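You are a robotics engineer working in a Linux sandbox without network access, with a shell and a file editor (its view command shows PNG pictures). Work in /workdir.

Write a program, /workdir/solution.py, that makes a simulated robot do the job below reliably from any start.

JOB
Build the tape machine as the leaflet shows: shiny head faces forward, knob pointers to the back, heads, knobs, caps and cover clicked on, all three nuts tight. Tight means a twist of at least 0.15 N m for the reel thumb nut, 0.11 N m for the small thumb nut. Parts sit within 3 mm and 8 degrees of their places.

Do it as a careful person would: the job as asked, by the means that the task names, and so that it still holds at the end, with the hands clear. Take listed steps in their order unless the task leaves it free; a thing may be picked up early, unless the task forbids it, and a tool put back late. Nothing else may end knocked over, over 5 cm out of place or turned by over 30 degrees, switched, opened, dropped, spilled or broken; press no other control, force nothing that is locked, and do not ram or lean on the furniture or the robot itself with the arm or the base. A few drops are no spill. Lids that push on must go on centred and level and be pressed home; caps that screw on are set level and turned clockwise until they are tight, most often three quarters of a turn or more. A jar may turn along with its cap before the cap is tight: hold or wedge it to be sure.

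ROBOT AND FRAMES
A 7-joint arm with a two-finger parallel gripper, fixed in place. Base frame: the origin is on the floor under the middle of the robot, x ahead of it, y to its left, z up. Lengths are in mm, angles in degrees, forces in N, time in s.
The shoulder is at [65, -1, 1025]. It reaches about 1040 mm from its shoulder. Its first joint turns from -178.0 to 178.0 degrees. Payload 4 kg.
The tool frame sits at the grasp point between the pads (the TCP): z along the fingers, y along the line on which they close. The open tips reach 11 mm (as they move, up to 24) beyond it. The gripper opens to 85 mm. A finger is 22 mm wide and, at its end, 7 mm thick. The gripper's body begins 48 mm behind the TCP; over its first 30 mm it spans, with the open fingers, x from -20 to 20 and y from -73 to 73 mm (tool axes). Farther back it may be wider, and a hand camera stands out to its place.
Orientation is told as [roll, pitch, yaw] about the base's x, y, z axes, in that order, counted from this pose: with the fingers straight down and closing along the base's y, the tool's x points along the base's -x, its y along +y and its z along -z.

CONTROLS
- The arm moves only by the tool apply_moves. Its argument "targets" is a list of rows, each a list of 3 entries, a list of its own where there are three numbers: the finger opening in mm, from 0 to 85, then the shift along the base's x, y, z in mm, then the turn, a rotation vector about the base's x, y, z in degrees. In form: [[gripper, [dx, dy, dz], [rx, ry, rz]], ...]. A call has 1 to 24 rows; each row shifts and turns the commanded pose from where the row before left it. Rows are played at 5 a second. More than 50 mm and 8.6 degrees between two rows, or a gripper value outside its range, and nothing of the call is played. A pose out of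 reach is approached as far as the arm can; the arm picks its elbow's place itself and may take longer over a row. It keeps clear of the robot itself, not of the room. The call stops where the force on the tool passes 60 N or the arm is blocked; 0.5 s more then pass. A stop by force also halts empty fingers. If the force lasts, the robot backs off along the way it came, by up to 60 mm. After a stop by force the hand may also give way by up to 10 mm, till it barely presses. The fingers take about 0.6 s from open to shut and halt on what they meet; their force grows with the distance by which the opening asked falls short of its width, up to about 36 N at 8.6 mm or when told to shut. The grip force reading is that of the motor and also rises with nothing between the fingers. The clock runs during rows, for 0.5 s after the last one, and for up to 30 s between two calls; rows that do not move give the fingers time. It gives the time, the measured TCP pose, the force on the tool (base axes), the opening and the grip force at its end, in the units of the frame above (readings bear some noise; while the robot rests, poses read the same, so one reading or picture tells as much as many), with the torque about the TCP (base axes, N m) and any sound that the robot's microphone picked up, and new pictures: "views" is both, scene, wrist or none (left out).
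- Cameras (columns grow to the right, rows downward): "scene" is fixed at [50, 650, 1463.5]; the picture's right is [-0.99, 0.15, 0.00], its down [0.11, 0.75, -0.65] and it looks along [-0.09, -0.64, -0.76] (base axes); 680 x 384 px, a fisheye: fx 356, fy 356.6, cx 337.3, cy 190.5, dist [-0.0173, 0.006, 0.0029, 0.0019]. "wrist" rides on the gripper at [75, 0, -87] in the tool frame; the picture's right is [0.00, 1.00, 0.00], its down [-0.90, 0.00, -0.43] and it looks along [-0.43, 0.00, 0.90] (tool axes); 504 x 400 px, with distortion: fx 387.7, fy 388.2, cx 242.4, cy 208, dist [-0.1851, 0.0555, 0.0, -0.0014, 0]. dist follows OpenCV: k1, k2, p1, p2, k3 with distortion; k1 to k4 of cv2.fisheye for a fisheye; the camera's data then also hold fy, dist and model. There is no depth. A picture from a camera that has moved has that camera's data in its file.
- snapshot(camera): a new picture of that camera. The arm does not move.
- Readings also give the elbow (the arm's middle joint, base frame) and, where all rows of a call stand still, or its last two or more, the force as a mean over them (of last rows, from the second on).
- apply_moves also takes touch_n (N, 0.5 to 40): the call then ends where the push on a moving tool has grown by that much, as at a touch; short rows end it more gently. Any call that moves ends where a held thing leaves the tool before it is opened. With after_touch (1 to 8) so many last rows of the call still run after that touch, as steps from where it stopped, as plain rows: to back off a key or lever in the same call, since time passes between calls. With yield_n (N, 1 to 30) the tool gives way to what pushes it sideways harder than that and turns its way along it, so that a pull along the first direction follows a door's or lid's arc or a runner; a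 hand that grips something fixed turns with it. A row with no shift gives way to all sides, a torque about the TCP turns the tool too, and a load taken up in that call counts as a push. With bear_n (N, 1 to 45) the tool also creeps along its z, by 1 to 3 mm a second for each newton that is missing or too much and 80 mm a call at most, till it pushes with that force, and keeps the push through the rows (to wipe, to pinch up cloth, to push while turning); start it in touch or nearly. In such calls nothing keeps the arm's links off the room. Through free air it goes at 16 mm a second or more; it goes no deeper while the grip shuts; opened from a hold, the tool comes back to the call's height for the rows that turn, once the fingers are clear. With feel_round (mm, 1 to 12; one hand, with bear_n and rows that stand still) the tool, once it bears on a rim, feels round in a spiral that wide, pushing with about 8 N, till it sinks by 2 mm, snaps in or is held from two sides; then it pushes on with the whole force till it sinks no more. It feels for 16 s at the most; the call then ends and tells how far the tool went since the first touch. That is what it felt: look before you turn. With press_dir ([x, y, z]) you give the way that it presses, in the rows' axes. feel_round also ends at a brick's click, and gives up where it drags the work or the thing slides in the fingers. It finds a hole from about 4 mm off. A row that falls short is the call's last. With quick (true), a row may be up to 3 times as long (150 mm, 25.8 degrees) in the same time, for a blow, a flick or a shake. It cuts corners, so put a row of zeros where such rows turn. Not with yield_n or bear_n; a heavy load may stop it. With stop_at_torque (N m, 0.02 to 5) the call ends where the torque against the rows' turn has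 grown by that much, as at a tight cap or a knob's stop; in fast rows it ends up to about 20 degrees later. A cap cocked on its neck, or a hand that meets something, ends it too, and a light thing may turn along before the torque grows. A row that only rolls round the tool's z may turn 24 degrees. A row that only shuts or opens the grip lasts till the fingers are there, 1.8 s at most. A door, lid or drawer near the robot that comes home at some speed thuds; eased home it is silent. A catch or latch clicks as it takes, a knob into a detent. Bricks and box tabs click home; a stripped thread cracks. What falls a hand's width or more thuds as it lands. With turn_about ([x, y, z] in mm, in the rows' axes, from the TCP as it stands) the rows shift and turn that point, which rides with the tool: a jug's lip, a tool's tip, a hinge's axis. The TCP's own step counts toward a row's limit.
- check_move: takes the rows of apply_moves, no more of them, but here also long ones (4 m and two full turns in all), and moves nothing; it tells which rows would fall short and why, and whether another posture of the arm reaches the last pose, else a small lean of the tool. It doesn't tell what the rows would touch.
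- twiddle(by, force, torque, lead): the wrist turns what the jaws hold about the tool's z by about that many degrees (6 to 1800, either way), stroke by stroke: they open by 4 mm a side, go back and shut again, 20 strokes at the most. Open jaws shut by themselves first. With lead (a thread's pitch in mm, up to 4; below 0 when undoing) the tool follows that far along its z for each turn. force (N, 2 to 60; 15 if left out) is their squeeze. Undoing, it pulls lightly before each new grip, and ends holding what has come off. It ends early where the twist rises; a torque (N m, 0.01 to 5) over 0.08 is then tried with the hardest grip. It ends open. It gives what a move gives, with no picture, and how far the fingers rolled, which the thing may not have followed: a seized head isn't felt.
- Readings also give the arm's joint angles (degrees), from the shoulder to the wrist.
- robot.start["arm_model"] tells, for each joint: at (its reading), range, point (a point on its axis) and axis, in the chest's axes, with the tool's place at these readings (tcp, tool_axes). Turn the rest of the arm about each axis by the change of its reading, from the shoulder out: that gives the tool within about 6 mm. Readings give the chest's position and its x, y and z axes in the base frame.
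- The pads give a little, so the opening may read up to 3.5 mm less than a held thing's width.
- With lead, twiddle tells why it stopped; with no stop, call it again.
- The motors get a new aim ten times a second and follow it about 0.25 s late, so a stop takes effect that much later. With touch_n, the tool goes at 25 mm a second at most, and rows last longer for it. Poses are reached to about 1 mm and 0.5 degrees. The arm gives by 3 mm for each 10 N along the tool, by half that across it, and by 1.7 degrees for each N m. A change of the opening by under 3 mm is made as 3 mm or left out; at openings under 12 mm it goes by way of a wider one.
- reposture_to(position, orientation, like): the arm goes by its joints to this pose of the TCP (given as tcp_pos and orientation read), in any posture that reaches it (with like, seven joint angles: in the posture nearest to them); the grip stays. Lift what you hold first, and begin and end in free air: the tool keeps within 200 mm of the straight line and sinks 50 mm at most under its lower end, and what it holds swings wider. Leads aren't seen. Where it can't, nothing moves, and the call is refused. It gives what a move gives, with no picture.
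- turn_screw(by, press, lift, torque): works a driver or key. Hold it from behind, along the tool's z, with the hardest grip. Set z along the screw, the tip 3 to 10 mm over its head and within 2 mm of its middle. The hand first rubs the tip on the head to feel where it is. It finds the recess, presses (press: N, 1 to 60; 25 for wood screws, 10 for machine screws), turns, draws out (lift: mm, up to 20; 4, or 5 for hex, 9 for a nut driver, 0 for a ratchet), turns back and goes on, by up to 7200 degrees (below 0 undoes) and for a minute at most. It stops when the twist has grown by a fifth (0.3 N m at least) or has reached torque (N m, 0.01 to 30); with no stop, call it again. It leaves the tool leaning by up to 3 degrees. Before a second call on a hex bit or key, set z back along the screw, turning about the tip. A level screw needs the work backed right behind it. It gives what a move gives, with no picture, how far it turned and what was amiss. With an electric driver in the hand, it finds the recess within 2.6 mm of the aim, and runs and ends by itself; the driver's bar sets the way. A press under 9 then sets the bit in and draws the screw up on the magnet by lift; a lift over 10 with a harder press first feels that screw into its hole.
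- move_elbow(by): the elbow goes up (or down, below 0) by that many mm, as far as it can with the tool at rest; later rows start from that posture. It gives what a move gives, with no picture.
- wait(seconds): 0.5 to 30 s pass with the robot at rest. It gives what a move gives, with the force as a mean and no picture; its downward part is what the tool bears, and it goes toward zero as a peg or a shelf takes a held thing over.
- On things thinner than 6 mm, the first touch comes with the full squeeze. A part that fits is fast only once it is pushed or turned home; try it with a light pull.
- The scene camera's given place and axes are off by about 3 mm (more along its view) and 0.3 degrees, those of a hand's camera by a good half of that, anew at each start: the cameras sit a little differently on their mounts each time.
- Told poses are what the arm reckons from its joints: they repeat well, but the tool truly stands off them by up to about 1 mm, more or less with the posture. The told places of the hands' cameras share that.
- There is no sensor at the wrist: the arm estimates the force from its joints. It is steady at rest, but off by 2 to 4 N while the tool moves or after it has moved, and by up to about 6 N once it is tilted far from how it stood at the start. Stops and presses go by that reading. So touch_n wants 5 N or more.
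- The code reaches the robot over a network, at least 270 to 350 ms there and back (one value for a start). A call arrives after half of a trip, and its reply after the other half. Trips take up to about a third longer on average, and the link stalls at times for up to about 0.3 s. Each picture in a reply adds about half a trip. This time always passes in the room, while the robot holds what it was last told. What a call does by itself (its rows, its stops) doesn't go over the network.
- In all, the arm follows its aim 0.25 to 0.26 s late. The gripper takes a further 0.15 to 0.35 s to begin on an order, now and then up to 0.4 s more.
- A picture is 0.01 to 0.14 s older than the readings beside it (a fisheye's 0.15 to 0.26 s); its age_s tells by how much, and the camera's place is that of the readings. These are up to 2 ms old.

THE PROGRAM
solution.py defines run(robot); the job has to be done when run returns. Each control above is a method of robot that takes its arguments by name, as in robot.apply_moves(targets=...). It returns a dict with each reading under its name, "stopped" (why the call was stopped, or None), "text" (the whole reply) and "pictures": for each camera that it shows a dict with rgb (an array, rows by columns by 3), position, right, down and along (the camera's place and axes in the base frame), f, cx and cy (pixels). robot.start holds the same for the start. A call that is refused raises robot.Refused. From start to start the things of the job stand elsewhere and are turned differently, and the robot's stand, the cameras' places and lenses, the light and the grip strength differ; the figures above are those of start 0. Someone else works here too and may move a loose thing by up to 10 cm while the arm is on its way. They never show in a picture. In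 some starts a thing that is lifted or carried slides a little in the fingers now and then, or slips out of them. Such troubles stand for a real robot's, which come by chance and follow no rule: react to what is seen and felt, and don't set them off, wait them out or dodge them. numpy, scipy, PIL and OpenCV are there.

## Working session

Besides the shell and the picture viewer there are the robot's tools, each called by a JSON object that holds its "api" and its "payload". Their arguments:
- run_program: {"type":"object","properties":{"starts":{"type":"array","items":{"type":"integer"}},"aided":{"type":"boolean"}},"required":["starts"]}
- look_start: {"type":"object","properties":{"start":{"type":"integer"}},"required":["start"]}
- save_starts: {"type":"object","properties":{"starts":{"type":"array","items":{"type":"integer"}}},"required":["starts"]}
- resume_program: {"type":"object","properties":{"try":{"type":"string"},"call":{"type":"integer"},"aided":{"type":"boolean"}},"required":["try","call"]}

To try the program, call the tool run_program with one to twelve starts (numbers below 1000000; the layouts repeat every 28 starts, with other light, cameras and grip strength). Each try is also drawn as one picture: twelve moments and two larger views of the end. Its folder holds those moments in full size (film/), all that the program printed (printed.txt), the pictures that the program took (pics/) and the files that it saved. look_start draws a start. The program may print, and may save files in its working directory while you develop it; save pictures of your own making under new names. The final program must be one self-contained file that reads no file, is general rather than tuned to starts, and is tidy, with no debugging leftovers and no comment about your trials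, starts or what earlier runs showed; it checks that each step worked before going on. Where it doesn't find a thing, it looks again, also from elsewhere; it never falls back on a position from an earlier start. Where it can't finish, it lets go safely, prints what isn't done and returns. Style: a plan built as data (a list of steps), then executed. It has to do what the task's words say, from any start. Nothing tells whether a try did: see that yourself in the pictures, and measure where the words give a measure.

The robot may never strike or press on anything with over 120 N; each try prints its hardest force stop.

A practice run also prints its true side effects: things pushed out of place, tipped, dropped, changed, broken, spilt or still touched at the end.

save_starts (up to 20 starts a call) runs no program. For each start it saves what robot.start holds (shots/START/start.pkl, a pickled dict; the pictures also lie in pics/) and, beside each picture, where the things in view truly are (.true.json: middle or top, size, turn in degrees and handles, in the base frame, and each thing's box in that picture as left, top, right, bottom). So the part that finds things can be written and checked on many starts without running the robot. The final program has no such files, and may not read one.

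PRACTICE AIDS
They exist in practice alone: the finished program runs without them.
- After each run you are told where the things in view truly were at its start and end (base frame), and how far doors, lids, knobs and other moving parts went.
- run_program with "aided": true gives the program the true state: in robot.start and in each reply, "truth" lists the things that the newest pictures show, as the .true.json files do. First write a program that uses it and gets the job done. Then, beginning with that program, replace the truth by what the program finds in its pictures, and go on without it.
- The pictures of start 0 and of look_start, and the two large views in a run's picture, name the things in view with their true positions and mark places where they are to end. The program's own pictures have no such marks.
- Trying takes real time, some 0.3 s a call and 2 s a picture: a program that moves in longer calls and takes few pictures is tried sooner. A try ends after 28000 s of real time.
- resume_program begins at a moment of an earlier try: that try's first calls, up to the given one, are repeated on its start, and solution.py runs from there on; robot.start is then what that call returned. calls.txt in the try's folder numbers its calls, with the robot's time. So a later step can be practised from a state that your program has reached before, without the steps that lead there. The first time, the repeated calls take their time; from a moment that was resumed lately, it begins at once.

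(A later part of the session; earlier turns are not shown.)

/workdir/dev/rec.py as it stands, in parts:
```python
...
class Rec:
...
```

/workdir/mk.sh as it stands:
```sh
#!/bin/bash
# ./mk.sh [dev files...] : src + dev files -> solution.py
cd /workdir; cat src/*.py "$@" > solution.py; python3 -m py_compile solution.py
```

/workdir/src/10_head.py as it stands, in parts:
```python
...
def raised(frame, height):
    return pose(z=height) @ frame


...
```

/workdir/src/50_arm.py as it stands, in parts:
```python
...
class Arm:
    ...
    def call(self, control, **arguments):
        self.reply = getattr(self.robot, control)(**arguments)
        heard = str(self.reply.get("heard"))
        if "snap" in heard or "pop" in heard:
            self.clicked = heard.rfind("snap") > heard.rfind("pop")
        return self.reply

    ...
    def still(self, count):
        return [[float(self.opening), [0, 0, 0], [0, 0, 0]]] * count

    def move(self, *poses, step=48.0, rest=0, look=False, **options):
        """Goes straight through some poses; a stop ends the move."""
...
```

```bash
cd /workdir; cat src/60_bench.py src/70_scout.py
```

```text
# ---------------------------------------------------------------- what stands on the bench

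LEAFLET_HALF, LEAFLET_DEPTH, LEAFLET_HEIGHT = 212.0, 193.0, 266.0
LEAFLET_LEAN = 135.0     # how far its top lies behind its foot, which is its frame's x axis
LEAFLET_FACE, LEAFLET_PROP = (
    np.array([(x, foot + (LEAFLET_LEAN - foot) * share, LEAFLET_HEIGHT * share)
              for x, share in grid(span(LEAFLET_HALF, 13.25), np.linspace(0, 1, 22))]) for foot in (0, LEAFLET_DEPTH))
LEAFLET_LOOK = Look(0, 5.0, (CREAM, patch(205, 0, 5, y=6)), patch(210, 5, 10, y=-15),
                    [(CREAM, grid([-203, -198, 198, 203], [5, 10])), (BARE, grid([-225, -220, 220, 225], [0, 10]))])

CHASSIS_TOP = rectangle(-162, 162, -112, 112, 2, step=5.0)[:, :3]
CHASSIS_POINTS = np.vstack(
    [CHASSIS_TOP - (0, 0, depth) for depth in (0, 17, 34, 52)]
    + [circle(radius, z, x=x, y=y, count=6)[:, :3] for x, y, radius, height in POSTS
       for z in np.arange(height, 0, -10)])
BENCH_PLACES = grid(span(800, 10), span(800, 10), [BENCH_Z]).reshape(161, 161, 3)
NEAR = 330.0     # from this distance on, a view tells like parts apart


@dataclass(eq=False)
class Part:
    kind: Kind
    frame: np.ndarray
    score: float = 1.0
    view: View = None    # the view that showed it from close by

    def points(self):
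        return carry(self.frame, self.kind.body())

    def covers(self, point, margin=0.0):
        local = np.abs(carry(inverse(self.frame), point)[:2])
        if self.kind.flats:
            return (local < np.array(self.kind.size[:2]) / 2 + margin).all()
        return length(local) < self.kind.radius + margin

    def overlaps(self, other):
        return any(a.covers(place_of(b.frame), 0.6 * b.kind.size[1] / 2) for a, b in ((self, other), (other, self)))


def distinct(parts):
    kept = []
    for part in sorted(parts, key=lambda each: -each.score):
        if not any(part.overlaps(other) for other in kept):
            kept.append(part)
    return kept


def find_deck(views):
    """The deck's pose if the views show it, or None."""
    for frame, _ in scan(views, DECK_LOOK, DECK_Z, (380, 0), 600, np.arange(0, 360, 4.0), least=0.12)[:1]:
        view = max(views, key=lambda each: each.shows(carry(frame, DECK_OUTLINE[:, :3])).sum())
        frame, _ = view.search(DECK_OUTLINE, frame, 12, 1.5, span(4, 0.7))
        frame = refine([view], DECK_OUTLINE, frame, (3, 3, 0, 1))
        if view.score(DECK_OUTLINE, frame) > 0.33:
            return frame
    return None


@dataclass
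class Bench:
    deck: np.ndarray = None
    leaflet: np.ndarray = None
    bare: np.ndarray = None      # for each of BENCH_PLACES, whether the top was seen there
    loose: list = field(default_factory=list)
    built: list = field(default_factory=list)

    def seat(self, step):
        return self.deck @ pose(*step.seat)

    def mounted(self):
        return [Part(step.kind, self.seat(step)) for step in self.built]

    def obstacles(self, but=None):
        clouds = [part.points() for part in self.loose + self.mounted() if part is not but]
        for frame, points in ((self.deck, CHASSIS_POINTS), (self.leaflet, LEAFLET_FACE), (self.leaflet, LEAFLET_PROP)):
            if frame is not None:
                clouds.append(carry(frame, points))
        return np.vstack(clouds + [np.zeros((0, 3))])

    def top_in(self, view):
        """The view less the machine and the leaflet."""
        bodies = [carry(self.deck, CHASSIS_TOP)] + [part.points() for part in self.mounted()]
        return view.without(bodies + ([] if self.leaflet is None else [carry(self.leaflet, LEAFLET_FACE)]))

    def over_deck(self, point):
        return (np.abs(carry(inverse(self.deck), point)[:2]) < (162, 112)).all()

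    def map_out(self, views):
        """Finds the leaflet and the bare top in the views of a survey."""
        self.leaflet = None
        tops = [self.top_in(view) for view in views]
        for frame, _ in scan(tops, LEAFLET_LOOK, BENCH_Z, self.deck[:2, 3], 650, np.arange(0, 360, 2.0), least=0.45)[:1]:
            self.leaflet = frame
        self.bare = paint_maps([self.top_in(view) for view in views], [BARE], BENCH_PLACES)[0] > 0.5

    def observe(self, view):
        """Brings the list of loose parts up to what a view shows."""
        def near(frame):
            return length(view.eye - place_of(frame)) < NEAR

        top = self.top_in(view)
        found = [Part(kind, frame, score, view if near(frame) else None)
                 for kind in KINDS for frame, score in spot(top, kind, BENCH_Z) if not self.over_deck(place_of(frame))]
        kept = [part for part in self.loose if not (near(part.frame) and top.shows(part.points()).all())]
        self.loose = distinct(kept + found)

    def free_spots(self, radius):
        """Places on the bare top, within easy reach, where nothing lies within a radius."""
        cells = int(radius / 10) + 1
        disc = cv2.getStructuringElement(cv2.MORPH_ELLIPSE, (2 * cells + 1,) * 2)
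        bare = cv2.morphologyEx(self.bare.astype(np.uint8), cv2.MORPH_CLOSE, np.ones((3, 3)))
        places = BENCH_PLACES[cv2.erode(bare, disc) > 0]
        out = length(places[:, :2] - SHOULDER[:2])
        places = places[(out > 340) & (out < 660) & (places[:, 0] > SHOULDER[0])]
        return places[KDTree(self.obstacles()[:, :2]).query(places[:, :2])[0] > radius]


# ---------------------------------------------------------------- getting about and looking

SURVEY_HEIGHT = 1075.0
WAYS = ((895.0, None), (935.0, None), (895.0, 420.0), (SURVEY_HEIGHT + 20, None))    # height, and how far in
# A survey's stations: how far out they look, their bearing from the machine's, and the hand's twist and pitch.
SURVEY = ([(390, angle, 20, 12) for angle in (-51, -17, 17, 51)]
          + [(690, angle, 180, 33) for angle in (52, 26, 0, -26, -52)])
# The views that the camera is calibrated with: twist, pitch, distance and the point on the deck.
DECK_VIEWS = ((120, 0, 260, (-50, -30)), (50, 0, 300, (0, -20)), (90, 15, 240, (40, -40)),
              (180, -10, 280, (0, -20)), (250, 0, 200, (10, -60)), (310, 0, 300, (0, -20)))


class Scout:
    """Takes the hand about the bench and keeps track of what stands on it."""

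    def __init__(self, robot):
        self.arm = Arm(robot)
        self.bench = Bench()
        self.tone = None
        self.load = None     # the part in the fingers, with its pose in the hand's frame

    def load_boxes(self):
        if self.load is None:
            return ()
        points = self.load.points()
        return [[(points.min(0), points.max(0))]]

    def way_to(self, goal):
        """The clearest route to a pose, and its clearance."""
        if self.arm.contorted():
            self.arm.unfold(SURVEY_HEIGHT + 25)
        obstacles, ways = self.bench.obstacles(), []
        for height, inner in WAYS:
            route = self.arm.route(goal, height if self.bench.deck is not None else SURVEY_HEIGHT, inner)
            room = min(clearance(hand, self.arm.opening, obstacles, self.load_boxes()) for hand in route)
            ways.append((route, room))
            if room > 12:
                break
        return max(ways, key=lambda way: way[1])

    def go(self, goal, look=False, route=None):
        if route is None:
            route, room = self.way_to(goal)
            if room < 0:
                raise Trouble("there is no clear way")
        self.arm.move(*route, look=look)
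        if self.arm.reply["stopped"] or length(place_of(self.arm.hand) - place_of(goal)) > 6:
            raise Trouble("the arm did not get where it was going")

    def look(self, goal, route=None):
        self.go(goal, True, route)
        return self.view()

    def view(self):
        view = self.arm.view()
        view = view.without([] if self.load is None else [carry(view.hand, self.load.points())])
        return view.balance(bench_tone([view]) if self.tone is None else self.tone)

    def look_down(self, radius, angle, twist, pitch):
        """A view from high above a place on the bench."""
        angle = np.clip(angle, -95, 95)
        goal = eased(aimed(around(radius, angle, BENCH_Z), 455, angle + twist, pitch))
        self.arm.move(*self.arm.route(goal, SURVEY_HEIGHT), look=True)
        return self.view()

    def find_machine(self):
        """Looks round, from the nearest side on, till the deck shows."""
        here, views = bearing(place_of(self.arm.hand)), []
        angles = sorted((-60, -30, 0, 30, 60), key=lambda angle: abs(angle - 0.7 * here))
        for radius, twist, pitch, angle in [(*ring, angle) for ring in ((470, 20, 3), (640, 180, 30)) for angle in angles]:
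            views.append(self.look_down(radius, angle, twist, pitch))
            deck = find_deck(views[-3:])
            if deck is not None:
                self.bench.deck = deck
                return
        raise Trouble("the chassis is nowhere to be seen")

    def survey(self, further=0.0, aside=0.0):
        """Views of the whole bench."""
        middle = bearing(place_of(self.bench.deck)) + aside
        return [self.look_down(radius + further, middle + angle, *turn) for radius, angle, *turn in SURVEY]

    def calibrate(self, wide_views):
        bench = self.bench
        edges = carry(bench.deck, DECK_OUTLINE[:, :3])
        views = [max(wide_views, key=lambda view: view.shows(edges).sum())]
        for twist, pitch, distance, point in DECK_VIEWS:
            yaw = bearing(place_of(bench.deck)) + twist
            goal = eased(aimed(carry(bench.deck, (*point, 0)), distance, yaw, pitch))
            route, room = self.way_to(goal)
            if room > 12:
                views.append(self.look(goal, route))
        bench.deck = calibrate(views, bench.deck, self.arm.lens)
        if np.median([view.score(DECK_OUTLINE, bench.deck) for view in views]) < 0.35:
            raise Trouble("the deck's edges do not fit the pictures")

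    def take_stock(self):
        """Finds the machine, the leaflet and the parts, and calibrates the hand camera."""
        self.arm.opening = 85.0
        self.arm.unfold(SURVEY_HEIGHT + 25)
        self.find_machine()
        views = self.survey()
        self.tone = bench_tone(views)
        views = [view.balance(self.tone) for view in views]
        self.bench.map_out(views)
        self.calibrate(views)
        self.bench.map_out(views)
        for view in views:
            self.bench.observe(view)
```

```bash
cd /workdir; cat src/80_build.py; cat dev/rec.py dev/e6.py; for f in tools/{ed,ld,lg,sv,st,pk,dat}.py tools/nt.sh; do echo "--- $f"; cat $f; done
```

```text
# ---------------------------------------------------------------- handling the parts

PLAY = 8.0     # how much wider than a part the fingers open


@dataclass
class Grip:
    hand: np.ndarray     # the hand's pose in the part's frame
    width: float


def grip_choices(kind):
    """The ways to grip a kind: straight from above, leaned, and leaned sideways as well."""
    def grips(step, leans, rolls=(0,)):
        return [Grip(kind.hold(turn, lean, roll), kind.width(turn))
                for turn in kind.flats or range(0, 360, step) for lean in leans for roll in rolls]

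    leans = [side * lean for lean in range(6, 49, 6) for side in (1, -1)]
    return grips(10, [0]), grips(15, leans), grips(30, [0] + leans, (-10, -5, 5, 10))


def hover_over(hand, kind):
    return raised(hand, 50 + kind.radius)


def unease(hand, opening, obstacles):
    """How ill it suits the arm to come down into a pose; infinite if it cannot."""
    twist = abs(twist_of(hand) - 180)
    if twist > 160 or not (reachable(hand) and reachable(raised(hand, 60))):
        return np.inf
    room = min(clearance(raised(hand, height), opening, obstacles) for height in (0, 12, 30, 60))
    lean = np.degrees(np.arccos(min(1.0, hand[2, 2])))
    return np.inf if room < 1.5 else max(0, twist - 60) / 25 + lean / 8 - min(room, 10)


def level(hand):
    return pose(*place_of(hand), yaw_of(hand))


class Builder(Scout):
    def seating(self, step, seat, grip, obstacles):
        """Of the turns in which a part fits its seat, the easiest for a grip: its unease and the part's pose."""
        frames = [seat @ pose(yaw=turn) for turn in range(0, 360, step.kind.symmetry or 10)]
        return min(((unease(frame @ grip.hand, grip.width + PLAY, obstacles), frame) for frame in frames),
                   key=lambda each: each[0])

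    def choose_grip(self, part, step):
        """The best grip on a part, and whether that will also do to mount it."""
        obstacles, seat = self.bench.obstacles(part), self.bench.seat(step)

        def taking(grip):
            hand = part.frame @ grip.hand
            return unease(hand, grip.width + PLAY, obstacles) + abs(wrap(yaw_of(hand) - yaw_of(self.arm.hand))) / 300

        def mounting(grip):
            return taking(grip) + (self.seating(step, seat, grip, obstacles)[0] if part.kind.symmetry else 0)

        choices = grip_choices(part.kind)
        for grips, cost in [(choices[0], mounting)] + [(grips, taking) for grips in choices]:
            costs = [cost(grip) for grip in grips]
            if min(costs) < np.inf:
                return grips[np.argmin(costs)], cost is mounting
        raise Trouble(f"there is no room to grip the {part.kind.name}")

    def look_over(self, point, distance):
        """Looks at a point from straight above, and notes the parts that show."""
        goals = [eased(aimed(point, distance, bearing(point) + twist, 12)) for twist in (180, 120, 240)]
        goal, route, room = max(((goal, *self.way_to(goal)) for goal in goals), key=lambda way: min(way[2], 12))
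        if room > 0:
            self.bench.observe(self.look(goal, route))

    def seek(self, kind, last):
        """Looks ever wider for a kind that is not where it was thought to be."""
        bench = self.bench

        def searches():
            if last is not None:
                yield self.look_over(last, 310)
            for part in sorted(bench.loose, key=lambda part: abs(part.kind.radius - kind.radius)):
                if part in bench.loose and part.view is None and abs(part.kind.radius - kind.radius) < 3:
                    yield self.look_over(place_of(part.frame), 230)
            for further, aside in ((0, 0), (60, 13), (-60, -13)):
                yield [bench.observe(view) for view in self.survey(further, aside)]

        self.arm.opening = 85.0
        for _ in searches():
            if any(part.kind is kind for part in bench.loose):
                return
        raise Trouble(f"no {kind.name} is to be seen")

    def fetch(self, step):
        """Takes up a part for a step; one that lies awkwardly is first moved to a better place."""
        kind, bench, arm = step.kind, self.bench, self.arm
        view = last = None
        for _ in range(14):
            if not any(part.kind is kind for part in bench.loose):
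                self.seek(kind, last)
            part = max((part for part in bench.loose if part.kind is kind),
                       key=lambda part: part.score + (view is not None and part.view is view))
            last = place_of(part.frame)
            grip, straight = self.choose_grip(part, step)
            hover = hover_over(part.frame @ grip.hand, kind)
            arm.opening = grip.width + PLAY
            if (view is None or part.view is not view or gap(hover, arm.hand) > 25
                    or length(turn_between(hover, arm.hand)) > 25):
                view = self.look(hover)
                bench.loose.remove(part)
                bench.observe(view)
                continue
            self.take(part, grip)
            if straight:
                return
            self.put_down(step)
            view = None
        raise Trouble(f"the {kind.name} could not be taken up")

    def refit(self, view, kind, frame, reaches=(5.0, 3.0, 2.0, 1.5)):
        frame = refine([view], kind.outline, frame, (2, 2, 0, 5 * bool(kind.symmetry)), reaches)
        return frame, view.score(kind.outline, frame)

    def take(self, part, grip):
        arm, kind = self.arm, part.kind
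        hand = part.frame @ grip.hand
        arm.move(raised(hand, 45))
        arm.move(raised(hand, 2), step=10, touch_n=10)
        if arm.reply["stopped"]:
            raise Trouble("something is in the way of the fingers")
        arm.move(hand, look=True)
        frame, edges = self.refit(self.view(), kind, part.frame)
        self.note('low', place_of(frame) - place_of(part.frame), edges)
        if edges < 0.3:
            raise Trouble(f"the {kind.name} is no longer there")
        arm.settle(frame @ grip.hand, 0.6)
        arm.set_fingers(0, look=True)
        if not -4 < arm.width - grip.width < 3:
            arm.set_fingers(grip.width + PLAY)
            raise Trouble(f"the fingers did not close on the {kind.name}")
        closed = arm.hand @ inverse(grip.hand)
        frame, edges = self.refit(self.view(), kind, pose(*closed[:2, 3], frame[2, 3], yaw_of(closed)))
        self.bench.loose.remove(part)
        self.load = Part(kind, inverse(arm.hand) @ frame)
        self.note('held', place_of(self.load.frame), edges, arm.width)
        arm.move(raised(arm.hand, 25), step=13)

    @property
    def grip(self):
        return Grip(inverse(self.load.frame), self.arm.width)

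    def let_go(self):
        self.arm.bear(2, 6)
        self.arm.set_fingers(self.arm.width + PLAY)
        self.load = None

    def put_down(self, step):
        """Sets the load on a free spot from which it can be taken straight to its seat."""
        arm, bench, kind, grip = self.arm, self.bench, self.load.kind, self.grip
        obstacles, here = bench.obstacles(), arm.hand @ self.load.frame
        fitting = [each for each in grip_choices(kind)[0]
                   if not kind.symmetry or self.seating(step, bench.seat(step), each, obstacles)[0] < np.inf]
        spots = np.vstack([sorted(bench.free_spots(kind.radius + room), key=lambda p: length(p - place_of(here)))[:300:10]
                           or np.zeros((0, 3)) for room in (55, 35, 20)])
        for spot_, turn in ((spot_, turn) for spot_ in spots for turn in (0, 30, -30, 60, -60, 90, -90)):
            frame = pose(*spot_, yaw_of(here) + bearing(spot_) - bearing(place_of(here)) + turn)
            if (unease(frame @ grip.hand, grip.width + PLAY, obstacles) < 0
                    and any(unease(frame @ each.hand, each.width + PLAY, obstacles) < 0 for each in fitting)):
                break
        else:
            raise Trouble("there is no free spot on the bench")
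        hand = frame @ grip.hand
        self.go(raised(hand, 35))
        arm.move(raised(hand, 12))
        arm.move(raised(hand, -5), step=2, touch_n=6)
        arm.set_fingers(arm.width + PLAY)
        self.load = None
        bench.loose.append(Part(kind, frame))
        arm.move(raised(arm.hand, 45))

    # ------------------------------------------------------------ mounting

    def sight_deck(self, view):
        """The deck's pose as a view has it, which also takes out the arm's own error there."""
        view = view.without(part.points() for part in self.bench.mounted())
        deck = refine([view], DECK_OUTLINE, self.bench.deck, (1, 1, 0, 0.2))
        shown = view.shows(carry(deck, DECK_OUTLINE[:, :3]))
        self.note('deck', place_of(deck) - place_of(self.bench.deck), shown.sum(), view.score(DECK_OUTLINE[shown], deck))
        return deck

    def bring(self, step):
        """Carries the load over its seat; gives the seat as seen there and the hand's pose for it."""
        arm, bench, kind = self.arm, self.bench, step.kind
        cost, frame = self.seating(step, bench.seat(step), self.grip, bench.obstacles())
        turn = inverse(bench.seat(step)) @ frame
        self.go(level(raised(frame @ self.grip.hand, step.rise + 45)), look=True)
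        frame, edges = self.refit(arm.view(), kind, arm.hand @ self.load.frame)
        held = inverse(arm.hand) @ frame
        self.note('carried', place_of(held) - place_of(self.load.frame), edges, arm.width, cost)
        self.load.frame = held
        seat = self.sight_deck(self.view()) @ pose(*step.seat) @ turn
        hand = level(seat @ inverse(held))
        return seat, pose(*(place_of(seat) - place_of(hand @ held))) @ hand

    def insert(self, step, hand):
        """Lowers the load on to its post, feeling for the hole where it catches."""
        arm = self.arm
        arm.move(raised(hand, step.rise + 9))
        arm.move(raised(hand, step.rise + 2), step=4)
        arm.settle(raised(hand, step.rise + 2), 0.3)
        enough = 2.5 if step.kind.fit == "loose" else step.rise - 2.5
        aim = hand
        for _ in range(4):
            arm.move(raised(aim, -4), step=2, touch_n=6)
            arm.bear(10)
            self.note('bear', place_of(inverse(hand) @ arm.hand))
            if arm.hand[2, 3] - hand[2, 3] < enough:
                return
            arm.bear(12, feel_round=3)
            self.note('felt', place_of(inverse(hand) @ arm.hand))
            aim = pose(*arm.hand[:2, 3], hand[2, 3], yaw_of(hand))
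        raise Trouble(f"the {step.kind.name} does not go on")

    def press(self, top, forces):
        """Presses on a point with shut fingertips, ever harder till it clicks; gives how high it then stands."""
        arm = self.arm
        hand = pose(*top, yaw_of(arm.hand)) @ pose(z=tip_depth(0))
        arm.move(pose(*arm.hand[:2, 3], hand[2, 3] + 22, yaw_of(hand)))
        arm.set_fingers(0)
        arm.move(raised(hand, 22), raised(hand, 9))
        arm.move(raised(hand, -4), step=2, touch_n=6)
        for force in forces:
            arm.bear(force, 6)
            if arm.clicked:
                break
        arm.bear(6, 5)
        height = arm.hand[2, 3] - hand[2, 3]
        self.note('press', height, arm.clicked)
        arm.move(raised(arm.hand, 24))
        return height

    def click_on(self, step, seat):
        arm = self.arm
        for force in (16, 24):
            if not arm.clicked:
                arm.bear(force, 6)
        self.note('in grip', arm.clicked, place_of(inverse(seat) @ arm.hand @ self.load.frame))
        self.let_go()
        top = carry(seat, (0, 0, step.kind.height))
        if self.press(top, (8,) if arm.clicked else (24, 34, 45)) > 1.5:
            raise Trouble(f"the {step.kind.name} does not go home")

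    def screw_on(self, step, seat):
        arm, kind = self.arm, step.kind
        arm.bear(4)
        self.load = None
        for _ in range(5):
            arm.call("twiddle", by=1800, lead=1.0, torque=1.4 * kind.torque, force=20)
            arm.opening = kind.width() + PLAY
            if arm.reply["stopped"]:
                break
        tight = "twist" in str(arm.reply["stopped"])
        if self.press(carry(seat, (0, 0, kind.height)), ()) > 1.5 or not tight:
            raise Trouble(f"the {kind.name} is not tight")

    def sits_right(self, step, seat):
        kind = step.kind
        self.arm.opening = max(self.arm.opening, min(85.0, kind.size[1] + PLAY))
        self.arm.move(level(pose(*seat[:2, 3], seat[2, 3] + step.rise + kind.height + 50, yaw_of(self.arm.hand))), look=True)
        frame, edges = sharpen(self.view(), kind, seat)
        self.note('result', place_of(inverse(seat) @ frame), wrap(yaw_of(frame) - yaw_of(seat)), edges)
        return edges > 0.3 and gap(frame, seat) < 2.5 and abs(wrap(yaw_of(frame) - yaw_of(seat))) < 7

    def mount(self, step):
        self.fetch(step)
        seat, hand = self.bring(step)
        self.arm.clicked = False
        self.insert(step, hand)
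        if step.kind.fit == "click":
            self.click_on(step, seat)
        elif step.kind.fit == "screw":
            self.screw_on(step, seat)
        else:
            self.let_go()
        self.sits_right(step, seat)
        self.bench.built.append(step)

# ---- dev only
import pickle, time, os, traceback
np.set_printoptions(suppress=True,precision=2,linewidth=200)
class Rec:
    def __init__(s,robot,verbose=False):
        s.r=robot; s.start=robot.start; s.Refused=robot.Refused; s.n=0; s.truth={}; s.verbose=verbose
        s.f=open('calls.log','w'); s.p=open('replies.pkl','wb'); s.keep('start',{},robot.start)
    def keep(s,name,kw,r):
        for t in r.get('truth',[]) or []: s.truth[(t['name'],tuple(t['centre']))]=t
        q=dict(r); q['pictures']={k:{**v,'rgb':cv2.imencode('.jpg',np.ascontiguousarray(v['rgb']),[1,97,cv2.IMWRITE_JPEG_SAMPLING_FACTOR,cv2.IMWRITE_JPEG_SAMPLING_FACTOR_444])[1]} for k,v in (r.get('pictures') or {}).items() if k=='wrist'}
        pickle.dump((s.n,name,kw,q),s.p); s.p.flush()
        k={a:b for a,b in kw.items() if a not in('targets','views')}
        if 'targets' in kw: k['d']=np.round(np.sum([t[1] for t in kw['targets']],0),1).tolist(); k['g']=round(kw['targets'][-1][0],1); k['n']=len(kw['targets'])
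        known=('t:','tcp_pos','orientation','force:','mean force','torque:','gripper_width','finger_force','joint angles','elbow','chest','joints allow','pictures','stops so far')
        ex=' | '.join(l for l in r.get('text','').split('\n') if l and not l.startswith(known))
        line=f"{s.n} t{r.get('t')} {name.replace('apply_moves','mv')} {k} -> {r.get('tcp_pos')} {r.get('orientation')} F{r.get('force')} w{r.get('gripper_width')} ff{r.get('finger_force')} {'PIC ' if q['pictures'] else ''}{ex}".replace("'",'').replace(', ',',')
        s.f.write(line+'\n'); s.f.flush()
        if s.verbose: print(line)
    def note(s,*a): s.f.write('## '+' '.join(map(str,a))+'\n'); s.f.flush()
    def __getattr__(s,name):
        def f(**kw):
            r=getattr(s.r,name)(**kw); s.n+=1; s.keep(name,kw,r); return r
        return f
def save_state(S,rb,name='state.pkl'):
    B=S.bench
    pickle.dump(dict(lens=S.arm.lens,tone=S.tone,deck=B.deck,leaflet=B.leaflet,bare=B.bare,loose=[(p.kind.name,p.frame,p.score) for p in B.loose],built=len(B.built),call=rb.n,truth=list(rb.truth.values())),open(name,'wb'))
def run(robot):
    rb=Rec(robot); S=Builder(rb); Builder.note=lambda s,*a: rb.note(*[round(float(x),2) if isinstance(x,(float,np.floating)) else x for x in a])
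    S.take_stock(); save_state(S,rb)
    for i,step in enumerate(PLAN):
        rb.note(step); save_state(S,rb,f'state{i}.pkl')
        try: S.mount(step)
        except Trouble as e:
            print(step,'call',rb.n,e); rb.note('TROUBLE',e); break
    S.arm.move(raised(S.arm.hand,80),look=True)
    print('cpu',round(time.process_time()))
--- tools/ed.py
def sub(f,*pairs):
    import glob
    p=glob.glob(f'/workdir/src/{f}*.py')[0]; s=open(p).read()
    for a,b in zip(pairs[::2],pairs[1::2]):
        if isinstance(a,tuple):
            i=s.index(a[0]); j=s.index(a[1],i+1) if a[1] else len(s); s=s[:i]+b+s[j:]
        else:
            assert s.count(a)==1,(s.count(a),a); s=s.replace(a,b)
    open(p,'w').write(s)
--- tools/ld.py
import pickle,glob,sys,os
os.environ.setdefault('OMP_NUM_THREADS','1')
exec(''.join(open(f).read() for f in sorted(glob.glob('/workdir/src/*.py'))))
sys.path.insert(0,'/workdir/tools'); from mont import mont
np.set_printoptions(suppress=True,precision=2,linewidth=200)
def load(run,pics=True):
    f=open(f'/workdir/runs/{run}/replies.pkl','rb'); o=[]
    while True:
        try: n,name,kw,r=pickle.load(f)
        except Exception: return o
        if pics:
            for p in r['pictures'].values(): p['rgb']=cv2.imdecode(p['rgb'],1)
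        o.append((n,name,kw,r))
def crop(v,outline,frame,size=230,half=None,draw=True):
    u=v.project(carry(frame,outline[:,:3])); c=(u.max(0)+u.min(0))/2; h=half or (u.max(0)-u.min(0)).max()*.8
    s=size/2/h; M=np.array([[s,0,size/2-s*c[0]],[0,s,size/2-s*c[1]]])
    im=cv2.warpAffine(np.ascontiguousarray(v.told['rgb'][...,::-1]),M,(size,size),flags=cv2.INTER_CUBIC)
    im=(255*(im/255.)**.7).astype(np.uint8)
    if draw:
        for p in (u-c)*s+size/2: cv2.circle(im,tuple((p*16).astype(int).tolist()),12,(0,255,0),-1,cv2.LINE_AA,4)
    return im
--- tools/lg.py
import sys,re
# compact view of a calls.log: lg.py RUN [regex]
pat=sys.argv[2] if len(sys.argv)>2 else None
for l in open(f'/workdir/runs/{sys.argv[1]}/calls.log'):
    l=l.rstrip().replace('the force on the tool changed by as much as was asked; the commanded pose now lies on the rows line,as far along as the tool got','TOUCH')
    if pat is None or re.search(pat,l): print(l)
--- tools/sv.py
exec(open('/workdir/tools/ld.py').read())
run=sys.argv[1]
R=load(run)
ims=[r['pictures']['wrist']['rgb'][...,::-1] for n,name,kw,r in R if 'wrist' in r['pictures']]
a,b=(int(x) for x in sys.argv[2].split(':')) if len(sys.argv)>2 else (0,len(ims))
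ims=[cv2.resize(np.ascontiguousarray(i),None,fx=.8,fy=.8,interpolation=cv2.INTER_AREA) for i in ims[a:b]]
for k,i in enumerate(ims): cv2.putText(i,str(k+a),(3,14),0,.5,(0,255,255),1)
cv2.imwrite('/workdir/v/a.png',mont(ims,3 if len(ims)<10 else 4))
--- tools/st.py
exec(open('/workdir/tools/ld.py').read())
BY={k.name:k for k in KINDS}
class Fake:
    start={'tcp_pos':[400,0,1000],'orientation':[0,0,180],'gripper_width':85,'joint angles':[0]*7}
def state(run):
    s=pickle.load(open(f'/workdir/runs/{run}/state.pkl','rb')); S=Builder(Fake); S.tone=s['tone']; S.arm.lens[:]=s['lens']
    S.bench=Bench(s['deck'],s['leaflet'],s['bare'],[Part(BY[n],f,c) for n,f,c in s['loose']]); return S
def draw(B,sc=.35):
    im=np.zeros((int(1900*sc),int(1300*sc),3),np.uint8); px=lambda p:(int((p[0]+200)*sc),int((950-p[1])*sc))
    for p in BENCH_PLACES[B.bare]: cv2.circle(im,px(p),2,(40,80,40),-1)
    for p in B.obstacles(): cv2.circle(im,px(p),0,(255,255,255),-1)
    for p in B.loose: cv2.putText(im,p.kind.name[:3]+'%d'%(100*p.score),px(place_of(p.frame)+(10,0,0)),0,.33,(0,255,255),1)
    cv2.circle(im,px(SHOULDER),int(716*sc),(0,0,255),1); return im
def feas(S):
    o=[]
    for st in PLAN:
        c=[p for p in S.bench.loose if p.kind is st.kind]
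        if c:
            p=max(c,key=lambda p:p.score)
            try:
                g,ok=S.choose_grip(p,st)
                if not ok: e=Rotation.from_matrix(g.hand[:3,:3]).as_euler('xyz',degrees=True); o.append(f'{p.kind.name[:10]} r{distance_out(place_of(p.frame)):.0f} lean{e[1]:.0f} roll{e[0]:.0f}')
            except Trouble: o.append(f'NO {p.kind.name} r{distance_out(place_of(p.frame)):.0f}')
            S.bench.loose.remove(p)
        else: o.append('missing '+st.kind.name)
        O=S.bench.obstacles()
        if min(S.seating(st,S.bench.seat(st),g,O)[0] for g in grip_choices(st.kind)[0][:4 if st.kind.flats else 1 if not st.kind.symmetry else 36])==np.inf: o.append(f'NOSEAT {st}')
        if st.kind.fit=='screw':
            m=min(clearance(S.bench.seat(st)@st.kind.hold(t),st.kind.width()+8,O) for t in range(0,360,15))
            if m<0.5: o.append(f'swing {st} {m:.0f}')
        S.bench.built.append(st)
    return o
if __name__=='__main__':
    ims=[]
    for run in sys.argv[1:]:
        S=state(run); im=draw(S.bench); cv2.putText(im,run,(3,14),0,.5,(255,255,0),1); ims.append(im); print(run,feas(S))
    cv2.imwrite('/workdir/v/a.png',mont(ims,min(3,len(ims))))
--- tools/pk.py
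exec(open('/workdir/tools/st.py').read().split("if __name__")[0])
def marks(run):
    "call number before each note: list of (step text, tag, n)"
    o=[];n=0;st=''
    for l in open(f'/workdir/runs/{run}/calls.log'):
        if l.startswith('## step'): st=l[3:].strip()
        elif l.startswith('## '): o.append((st,l.split()[1],n))
        else: n=int(l.split()[0])
    return o
def centre(r,box=(130,130,370,370),size=240):
    im=np.ascontiguousarray(r['pictures']['wrist']['rgb'][box[1]:box[3],box[0]:box[2],::-1]); im=cv2.resize(im,(size,size),interpolation=cv2.INTER_CUBIC)
    return (255*(im/255.)**.75).astype(np.uint8)
--- tools/dat.py
exec(open('/workdir/tools/ld.py').read())
CAL=pickle.load(open('/workdir/dev/cal008.pkl','rb'))
BY={k.name:k for k in KINDS}
def data(run):
    R=load(run); T=list(pickle.load(open(f'/workdir/runs/{run}/truth.pkl','rb')).values()); lens,d=CAL[run]; lens=lens.copy()
    V=[View(r,lens) for n,name,kw,r in R if 'wrist' in r['pictures']]
    P=[(BY[t['name']],pose(*t['centre'][:2],BENCH_Z,t['yaw'])@pose(y=-BY[t['name']].middle)) for t in T if t['name'] in BY]
    return V,P,d
def ortho(v,frame,z,half,step):
    a=span(half,step); g=np.stack([*np.meshgrid(a,a[::-1]),np.full((len(a),)*2,z)],-1)
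    u=v.project(carry(frame,g)); return sample(v.rgb,u),sample(v.clear,u)
--- tools/nt.sh
#!/bin/bash
# notes of a run, one line per step
grep '^##' /workdir/runs/$1/calls.log | sed 's/## //' | tr '\n' ';' | sed 's/step /\n/g; s/  */ /g; s/\[ /[/g; s/ \]/]/g' | grep -E "${2:-.}" | cut -c1-${3:-420}; echo
```

```bash
cd /workdir; ls runs/012_start13 runs/012_start13/film; tools/nt.sh 012_start13 . 520; tail -12 runs/012_start13/calls.log | cut -c1-330; cat runs/012_start13/printed.txt | tail -30
```

```text
runs/012_start13:
calls.log
calls.txt
film
film.png
pics
printed.txt
replies.pkl
solution.py
state.pkl
state0.pkl
state1.pkl
state10.pkl
state11.pkl
state2.pkl
state3.pkl
state4.pkl
state5.pkl
state6.pkl
state7.pkl
state8.pkl
state9.pkl

runs/012_start13/film:
00_0s.png
01_27s.png
02_59s.png
03_117s.png
04_149s.png
05_187s.png
06_247s.png
07_322s.png
08_401s.png
09_494s.png
10_744s.png
11_918s.png
2, erase head;low [-0.07 0.02 0.] 0.69;held [0.61 1.82 -29.82] 0.72 18.9;low [-0.3 0.03 0.] 0.63;held [-0.31 -1.96 -30.51] 0.73 18.9;carried [-1.13 -1.2 -0.01] 0.61 18.9 -7.96;deck [0.34 -0.2 0.] 130 0.75;bear [-0.31 -0.73 4.43];in grip True [0.12 1.01 -0.05];press -0.06 True;result [-0.25 1.09 0.] 0.15 0.67;
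2, record head;low [-0. -0.1 0.] 0.7;held [-0.21 -1.49 -30.2] 0.63 18.9;carried [0.3 -1.7 0.] 0.72 18.9 -8.5;deck [0.04 -0.14 0.] 123 0.73;bear [1.31 -0.34 1.45];in grip False [-1.25 0.48 1.45];press -2.16 False;result [-4.26 -2.42 0.] -1.18 0.22;
2, playback head;low [-0.1 -0.17 0.] 0.69;held [-0.66 1.44 -31.3] 0.67 18.9;low [-0.16 0.07 0.] 0.58;held [-0.74 -1.09 -30.] 0.54 18.9;carried [-0.32 0.88 0.01] 0.41 18.9 -8.77;deck [-0.08 -0.21 0.] 120 0.63;bear [-4.23 -0.31 12.15];felt [-1.63 1.01 12.45];bear [-0.97 2.67 11.85];felt [-1.3 9.16 3.25];bear [-1.84 8.42 3.25];in grip False [2.66 -7.99 3.18];press 0.54 False;result [-2.01 -2.37 0.] 5.61 0.36;
3, speed knob;low [-0.07 -0.03 0.] 0.58;held [0.67 -0.86 -27.8] 0.58 21.8;carried [0.81 0.53 0.] 0.58 21.8 -9.7;deck [-0.33 -0.08 0.] 69 0.78;bear [0.5 0.11 9.55];felt [1.19 -0.21 1.05];bear [1.19 -0.41 0.85];in grip False [0.43 1.22 0.64];press 0.04 True;result [-0.54 1.53 0.] -2.61 0.64;
3, level knob;low [-0.05 -0.06 0.] 0.62;held [-0.31 -0.81 -28.4] 0.6 22.1;carried [1.09 1.07 -0.] 0.66 21.1 -5.51;deck [-0.41 0.1 0.] 123 0.71;bear [0.67 -0.11 9.15];felt [1.21 0.43 0.75];bear [1.39 -0.03 0.55];in grip False [0.66 1.4 0.44];press 0.14 True;result [0.05 1.03 0.] 0.41 0.61;
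4, left guide roller;low [0.08 -0.27 0.] 0.64;held [1.19 -0.87 -28.29] 0.63 23.0;carried [-0.27 -0.1 -0.] 0.67 23.0 -9.96;deck [-0.09 -0.07 0.] 78 0.64;bear [-0.3 -0.06 -0.24];result [0.12 -0.02 0.] 0.0 0.58;
4, right guide roller;low [0.4 0.11 0.] 0.56;held [0.17 -0.98 -27.7] 0.58 22.7;carried [-0.21 0.22 -0.] 0.75 22.7 -9.99;deck [-0.24 -0.19 0.] 98 0.59;bear [-0.19 -0.29 -0.15];result [0.33 -0.01 0.] 0.0 0.63;
4, rubber pinch roller;low [0.14 -0.16 0.] 0.78;held [0.63 -1.03 -27.59] 0.79 28.2;carried [1. 0.16 0.] 0.68 28.2 -9.91;deck [0.01 -0.11 0.] 137 0.67;bear [-0.59 -0.13 0.06];result [0.31 -0.75 0.] 0.0 0.53;
5, small thumb nut;low [-0.18 -0.22 0.] 0.73;held [-0.26 -0.58 -27.7] 0.7 22.1;carried [0.15 0.07 -0.] 0.55 22.1 -4.52;deck [-0.42 -0.41 0.] 101 0.77;bear [-0.06 -0.32 6.55];press 0.64 False;result [0.36 0.36 0.] 0.0 0.54;
5, left roller cap;low [0.54 -0.22 0.] 0.5;held [-0.64 -1.08 -26.1] 0.41 17.6;carried [0.3 0.59 0.] 0.39 17.6 -3.59;deck [-0.12 -0.29 0.] 67 0.67;bear [-0.32 -0.41 0.55];in grip False [0.5 -0.28 0.25];press -0.86 True;result [0.55 0.12 0.] 0.0 0.51;
5, right roller cap;low [0.85 -0.43 0.] 0.49;held [0.02 -0.92 -25.8] 0.38 17.9;carried [-0.19 -0.85 0.] 0.42 17.9 -3.3;deck [0.04 -0.11 0.] 50 0.67;bear [-0.2 -0.66 0.65];in grip True [0.49 0.52 -0.24];press -0.46 True;result [-0.3 -0.78 0.] 0.0 0.51;
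6, head cover;low [0.88 -0.08 0.] 0.8;held [0.08 -0.66 -25.8] 0.79 28.2;TROUBLE the arm did not get where it was going;

334 t901.6 mv {d: [-238.5,431.6,-3.9],g: 36.0,n: 17} -> [408.3,319.5,885.9] [0.1,-0.3,-157.5] F[-0.3,1.9,-1.2] w35.8 ff0.1 PIC 
335 t903.9 mv {d: [-0.9,-1.1,-75.6],g: 36.0,n: 2} -> [406.9,319.2,810.3] [0.0,0.2,-157.4] F[-0.7,-0.7,0.3] w35.8 ff0.2 
336 t906.3 mv {touch_n: 10,d: [0.5,-0.8,-43.0],g: 36.0,n: 5} -> [407.2,317.0,766.7] [0.0,0.2,-157.4] F[-0.2,1.6,0.5] w35.8 ff0.0 
337 t907.8 mv {d: [0.2,1.4,-1.4],g: 36.0,n: 3} -> [407.8,319.0,765.4] [-0.2,-0.2,-157.4] F[-0.4,0.2,0.1] w35.8 ff0.1 PIC 
## low [ 0.88 -0.08  0.  ] 0.8
338 t909.3 mv {d: [0.4,-0.7,-0.1],g: 36.0,n: 2} -> [408.0,318.5,765.7] [0.3,0.1,-157.8] F[0.3,0.2,0.9] w35.8 ff0.1 
339 t911.2 mv {d: [0,0,0],g: 0.0,n: 3} -> [408.3,318.6,765.8] [0.3,0.1,-157.8] F[-0.1,0.2,0.6] w28.2 ff43.7 PIC 
## held [  0.08  -0.66 -25.8 ] 0.79 28.2
340 t912.6 mv {d: [0.0,0.0,25.0],g: 0.0,n: 2} -> [407.6,318.3,790.4] [0.3,0.1,-157.8] F[1.0,-1.4,-1.8] w28.2 ff43.7 
341 t915.6 mv {d: [119.6,-433.5,110.6],g: 0.0,n: 16} -> [536.1,44.5,898.7] [-0.1,-0.2,-177.2] F[-1.4,-0.2,-0.2] w0.0 ff35.0 PIC heard: thud | stopped in row 11: the held thing left the tool; the commanded pose is now the measured one
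## TROUBLE the arm did not get where it was going
342 t917.3 mv {d: [0.0,0.0,80.0],g: 0.0,n: 4} -> [536.0,44.5,978.9] [0.1,-0.1,-177.2] F[0.7,-0.6,0.8] w0.0 ff35.2 PIC 
step 6, head cover call 341 the arm did not get where it was going
cpu 71
```

View /workdir/runs/012_start13/film.png

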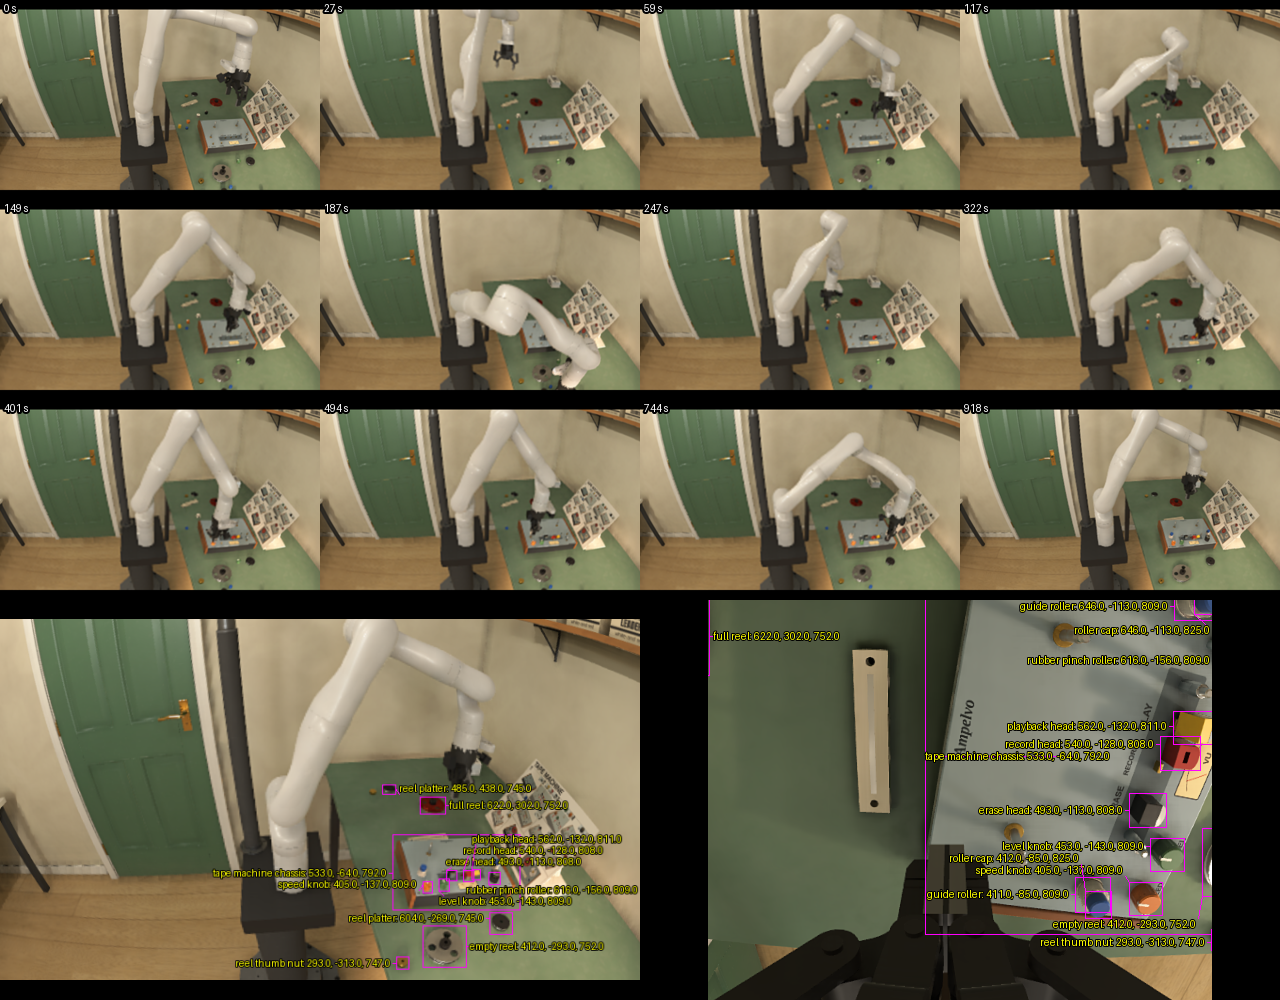

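```bash
cd /workdir; grep -n "left the tool\|thud" runs/*/calls.log | cut -c1-260; sed -n '/record head/,/playback head/p' runs/012_start13/calls.log | cut -c1-230
```

```text
runs/012_start0/calls.log:366:277 t715.1 mv {d: [0.0,0.0,80.0],g: 0.0,n: 4} -> [349.6,243.7,931.3] [-1.4,1.4,-134.4] F[0.1,-0.2,-0.4] w0.0 ff28.3 PIC stopped in row 3: the held thing left the tool; the commanded pose is now the measured one
runs/012_start13/calls.log:88:71 t202.6 mv {d: [-0.1,0.5,0.3],g: 0.0,n: 2} -> [526.5,-118.4,839.0] [-0.2,0.1,172.8] F[-2.6,-1.4,1.0] w0.0 ff35.3 stopped in row 1: the held thing left the tool; the commanded pose is now the measured one
runs/012_start13/calls.log:449:341 t915.6 mv {d: [119.6,-433.5,110.6],g: 0.0,n: 16} -> [536.1,44.5,898.7] [-0.1,-0.2,-177.2] F[-1.4,-0.2,-0.2] w0.0 ff35.0 PIC heard: thud | stopped in row 11: the held thing left the tool; the commanded pose is now the measured
## step 2, record head
60 t182.3 mv {d: [-69.3,-331.3,-47.3],g: 27.0,n: 19} -> [424.2,-441.8,829.1] [0.0,-0.1,-78.7] F[-0.4,-1.0,1.5] w26.9 ff0.0 PIC 
61 t184.8 mv {d: [0.7,-0.9,-14.3],g: 27.0,n: 1} -> [425.2,-442.7,814.2] [0.1,0.3,-79.6] F[-0.6,-2.3,1.3] w26.9 ff0.0 
62 t187.3 mv {touch_n: 10,d: [-0.3,0.0,-42.4],g: 27.0,n: 5} -> [424.9,-442.7,772.4] [0.0,0.1,-80.1] F[0.2,0.3,2.5] w26.9 ff0.0 
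63 t188.7 mv {d: [0.0,0.0,-2.6],g: 27.0,n: 3} -> [424.7,-443.0,770.0] [0.0,0.0,-80.1] F[0.3,0.7,1.7] w26.9 ff0.1 PIC 
## low [-0.  -0.1  0. ] 0.7
64 t190.8 mv {d: [0,0,0],g: 0.0,n: 3} -> [424.7,-443.1,770.2] [0.0,0.0,-80.1] F[0.5,0.7,1.7] w18.9 ff43.8 PIC 
## held [ -0.21  -1.49 -30.2 ] 0.63 18.9
65 t192.2 mv {d: [0.0,0.0,25.0],g: 0.0,n: 2} -> [424.4,-443.9,795.9] [0.1,0.0,-80.1] F[0.1,0.1,-1.5] w18.9 ff44.2 
66 t197.1 mv {d: [102.4,327.8,86.0],g: 0.0,n: 20} -> [526.5,-115.7,880.7] [-0.2,-0.3,173.3] F[-0.3,0.3,2.6] w18.9 ff43.9 PIC 
## carried [ 0.3 -1.7  0. ] 0.72 18.9 -8.5
## deck [ 0.04 -0.14  0.  ] 123 0.73
67 t198.3 mv {d: [0.5,-2.3,-34.8],g: 0.0,n: 1} -> [528.1,-117.7,846.3] [-0.2,0.4,172.8] F[0.0,2.1,0.7] w18.9 ff43.6 
68 t199.6 mv {d: [-1.1,-0.3,-7.4],g: 0.0,n: 2} -> [526.1,-118.1,838.0] [0.3,-0.2,173.3] F[-0.1,0.1,2.2] w18.9 ff43.4 
69 t200.8 mv {d: [0.9,0.1,0.9],g: 0.0,n: 2} -> [527.3,-117.5,839.8] [-0.2,-0.2,172.8] F[-0.1,-0.5,2.0] w18.9 ff43.9 
70 t202.0 mv {d: [-0.3,-0.5,-0.9],g: 0.0,n: 2} -> [527.1,-118.5,838.6] [-0.2,-0.2,172.8] F[-0.8,-0.9,0.5] w9.6 ff4.4 
71 t202.6 mv {d: [-0.1,0.5,0.3],g: 0.0,n: 2} -> [526.5,-118.4,839.0] [-0.2,0.1,172.8] F[-2.6,-1.4,1.0] w0.0 ff35.3 stopped in row 1: the held thing left the tool; the commanded pose is now the measured one
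72 t204.7 mv {touch_n: 6,d: [0.5,0.4,-14.6],g: 0.0,n: 8} -> [525.9,-117.5,831.8] [-0.2,0.1,172.8] F[-3.4,0.3,0.5] w0.0 ff33.4 stopped in row 7: the force on the tool changed by as much as was asked; the commanded pose now lies on 
73 t206.3 mv {bear_n: 10,d: [0,0,0],g: 0.0,n: 4} -> [525.7,-117.5,829.8] [-0.1,0.1,172.8] F[-5.8,1.2,10.1] w0.0 ff34.6 
## bear [ 1.31 -0.34  1.45]
74 t208.4 mv {bear_n: 16,d: [0,0,0],g: 0.0,n: 6} -> [525.7,-117.5,829.8] [-0.1,0.2,172.8] F[-7.5,1.3,15.8] w0.0 ff33.7 
75 t210.4 mv {bear_n: 24,d: [0,0,0],g: 0.0,n: 6} -> [525.6,-117.4,829.8] [-0.1,0.3,172.8] F[-9.7,2.0,23.5] w0.0 ff34.5 
## in grip False [-1.25  0.48  1.45]
76 t212.3 mv {bear_n: 2,d: [0,0,0],g: 0.0,n: 6} -> [525.7,-117.5,829.9] [-0.2,0.1,172.8] F[-3.7,0.7,2.6] w0.0 ff33.8 
77 t214.2 mv {d: [0,0,0],g: 8.0,n: 3} -> [525.7,-117.3,830.0] [-0.2,0.2,172.8] F[0.1,0.4,0.3] w8.0 ff0.2 
78 t215.3 mv {d: [0.0,0.0,34.0],g: 8.0,n: 1} -> [527.2,-117.6,862.9] [0.3,-0.3,172.8] F[-1.1,-0.6,0.4] w8.0 ff0.0 
79 t217.1 mv {d: [0,0,0],g: 0.0,n: 3} -> [527.4,-117.6,863.3] [0.3,-0.4,172.8] F[-0.9,-0.5,0.3] w0.0 ff34.9 
80 t218.3 mv {d: [-0.1,2.8,-12.3],g: 0.0,n: 2} -> [526.4,-114.4,850.6] [-0.2,0.1,172.9] F[0.6,-0.1,1.1] w0.0 ff35.3 
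81 t220.5 mv {touch_n: 6,d: [0.9,-0.4,-12.6],g: 0.0,n: 7} -> [527.3,-115.6,839.8] [-0.2,0.2,172.9] F[-0.4,1.0,4.9] w0.0 ff34.9 
82 t222.5 mv {bear_n: 24,d: [0,0,0],g: 0.0,n: 6} -> [527.1,-115.5,839.7] [0.2,0.6,172.9] F[-6.0,2.2,22.8] w0.0 ff34.9 
83 t224.5 mv {bear_n: 34,d: [0,0,0],g: 0.0,n: 6} -> [527.0,-115.4,839.6] [0.4,0.9,172.9] F[-9.9,2.9,34.2] w0.0 ff35.7 
84 t226.5 mv {bear_n: 45,d: [0,0,0],g: 0.0,n: 6} -> [526.9,-115.3,839.5] [0.5,1.1,172.9] F[-12.8,3.5,43.4] w0.0 ff34.7 
85 t228.3 mv {bear_n: 6,d: [0,0,0],g: 0.0,n: 5} -> [527.3,-115.6,839.8] [0.0,0.1,172.9] F[-0.3,0.7,5.2] w0.0 ff35.0 
## press -2.16 False
86 t229.3 mv {d: [0.0,0.0,24.0],g: 0.0,n: 1} -> [527.4,-115.7,861.4] [0.0,0.1,172.8] F[-1.0,0.4,-1.5] w0.0 ff34.9 
87 t230.7 mv {d: [-0.1,0.9,15.3],g: 27.0,n: 3} -> [527.3,-114.1,876.9] [0.0,0.0,172.9] F[1.6,-2.1,-0.5] w26.9 ff0.0 PIC 
## result [-4.26 -2.42  0.  ] -1.18 0.22
## step 2, playback head
```

```bash
cd /workdir; cat > dev/e7.py <<'E'
def run(robot):
    rb=Rec(robot); A=Arm(rb); A.opening=0
    def show():
        for t in A.reply.get('truth') or []:
            if 'record' in t['name']: print(A.reply['t'],A.reply['tcp_pos'],A.width,A.reply['finger_force'],A.reply['stopped'],{k:v for k,v in t.items() if k in('centre','yaw','tilt')})
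    A.call('apply_moves',targets=[[0,[-0.3,-0.5,-0.9],[0,0,0]],[0,[0,0,0],[0,0,0]]],views='wrist'); show()
    for i in range(3):
        A.call('apply_moves',targets=A.still(1),views='wrist'); show()
    A.move(raised(A.hand,60),look=True); show()
E
./mk.sh dev/rec.py dev/e7.py; sed -n 68,73p runs/012_start13/calls.txt
```

```text
68 199.6 s apply_moves
69 200.8 s apply_moves
70 202.0 s apply_moves
71 202.6 s apply_moves
72 204.7 s apply_moves
73 206.3 s apply_moves
```

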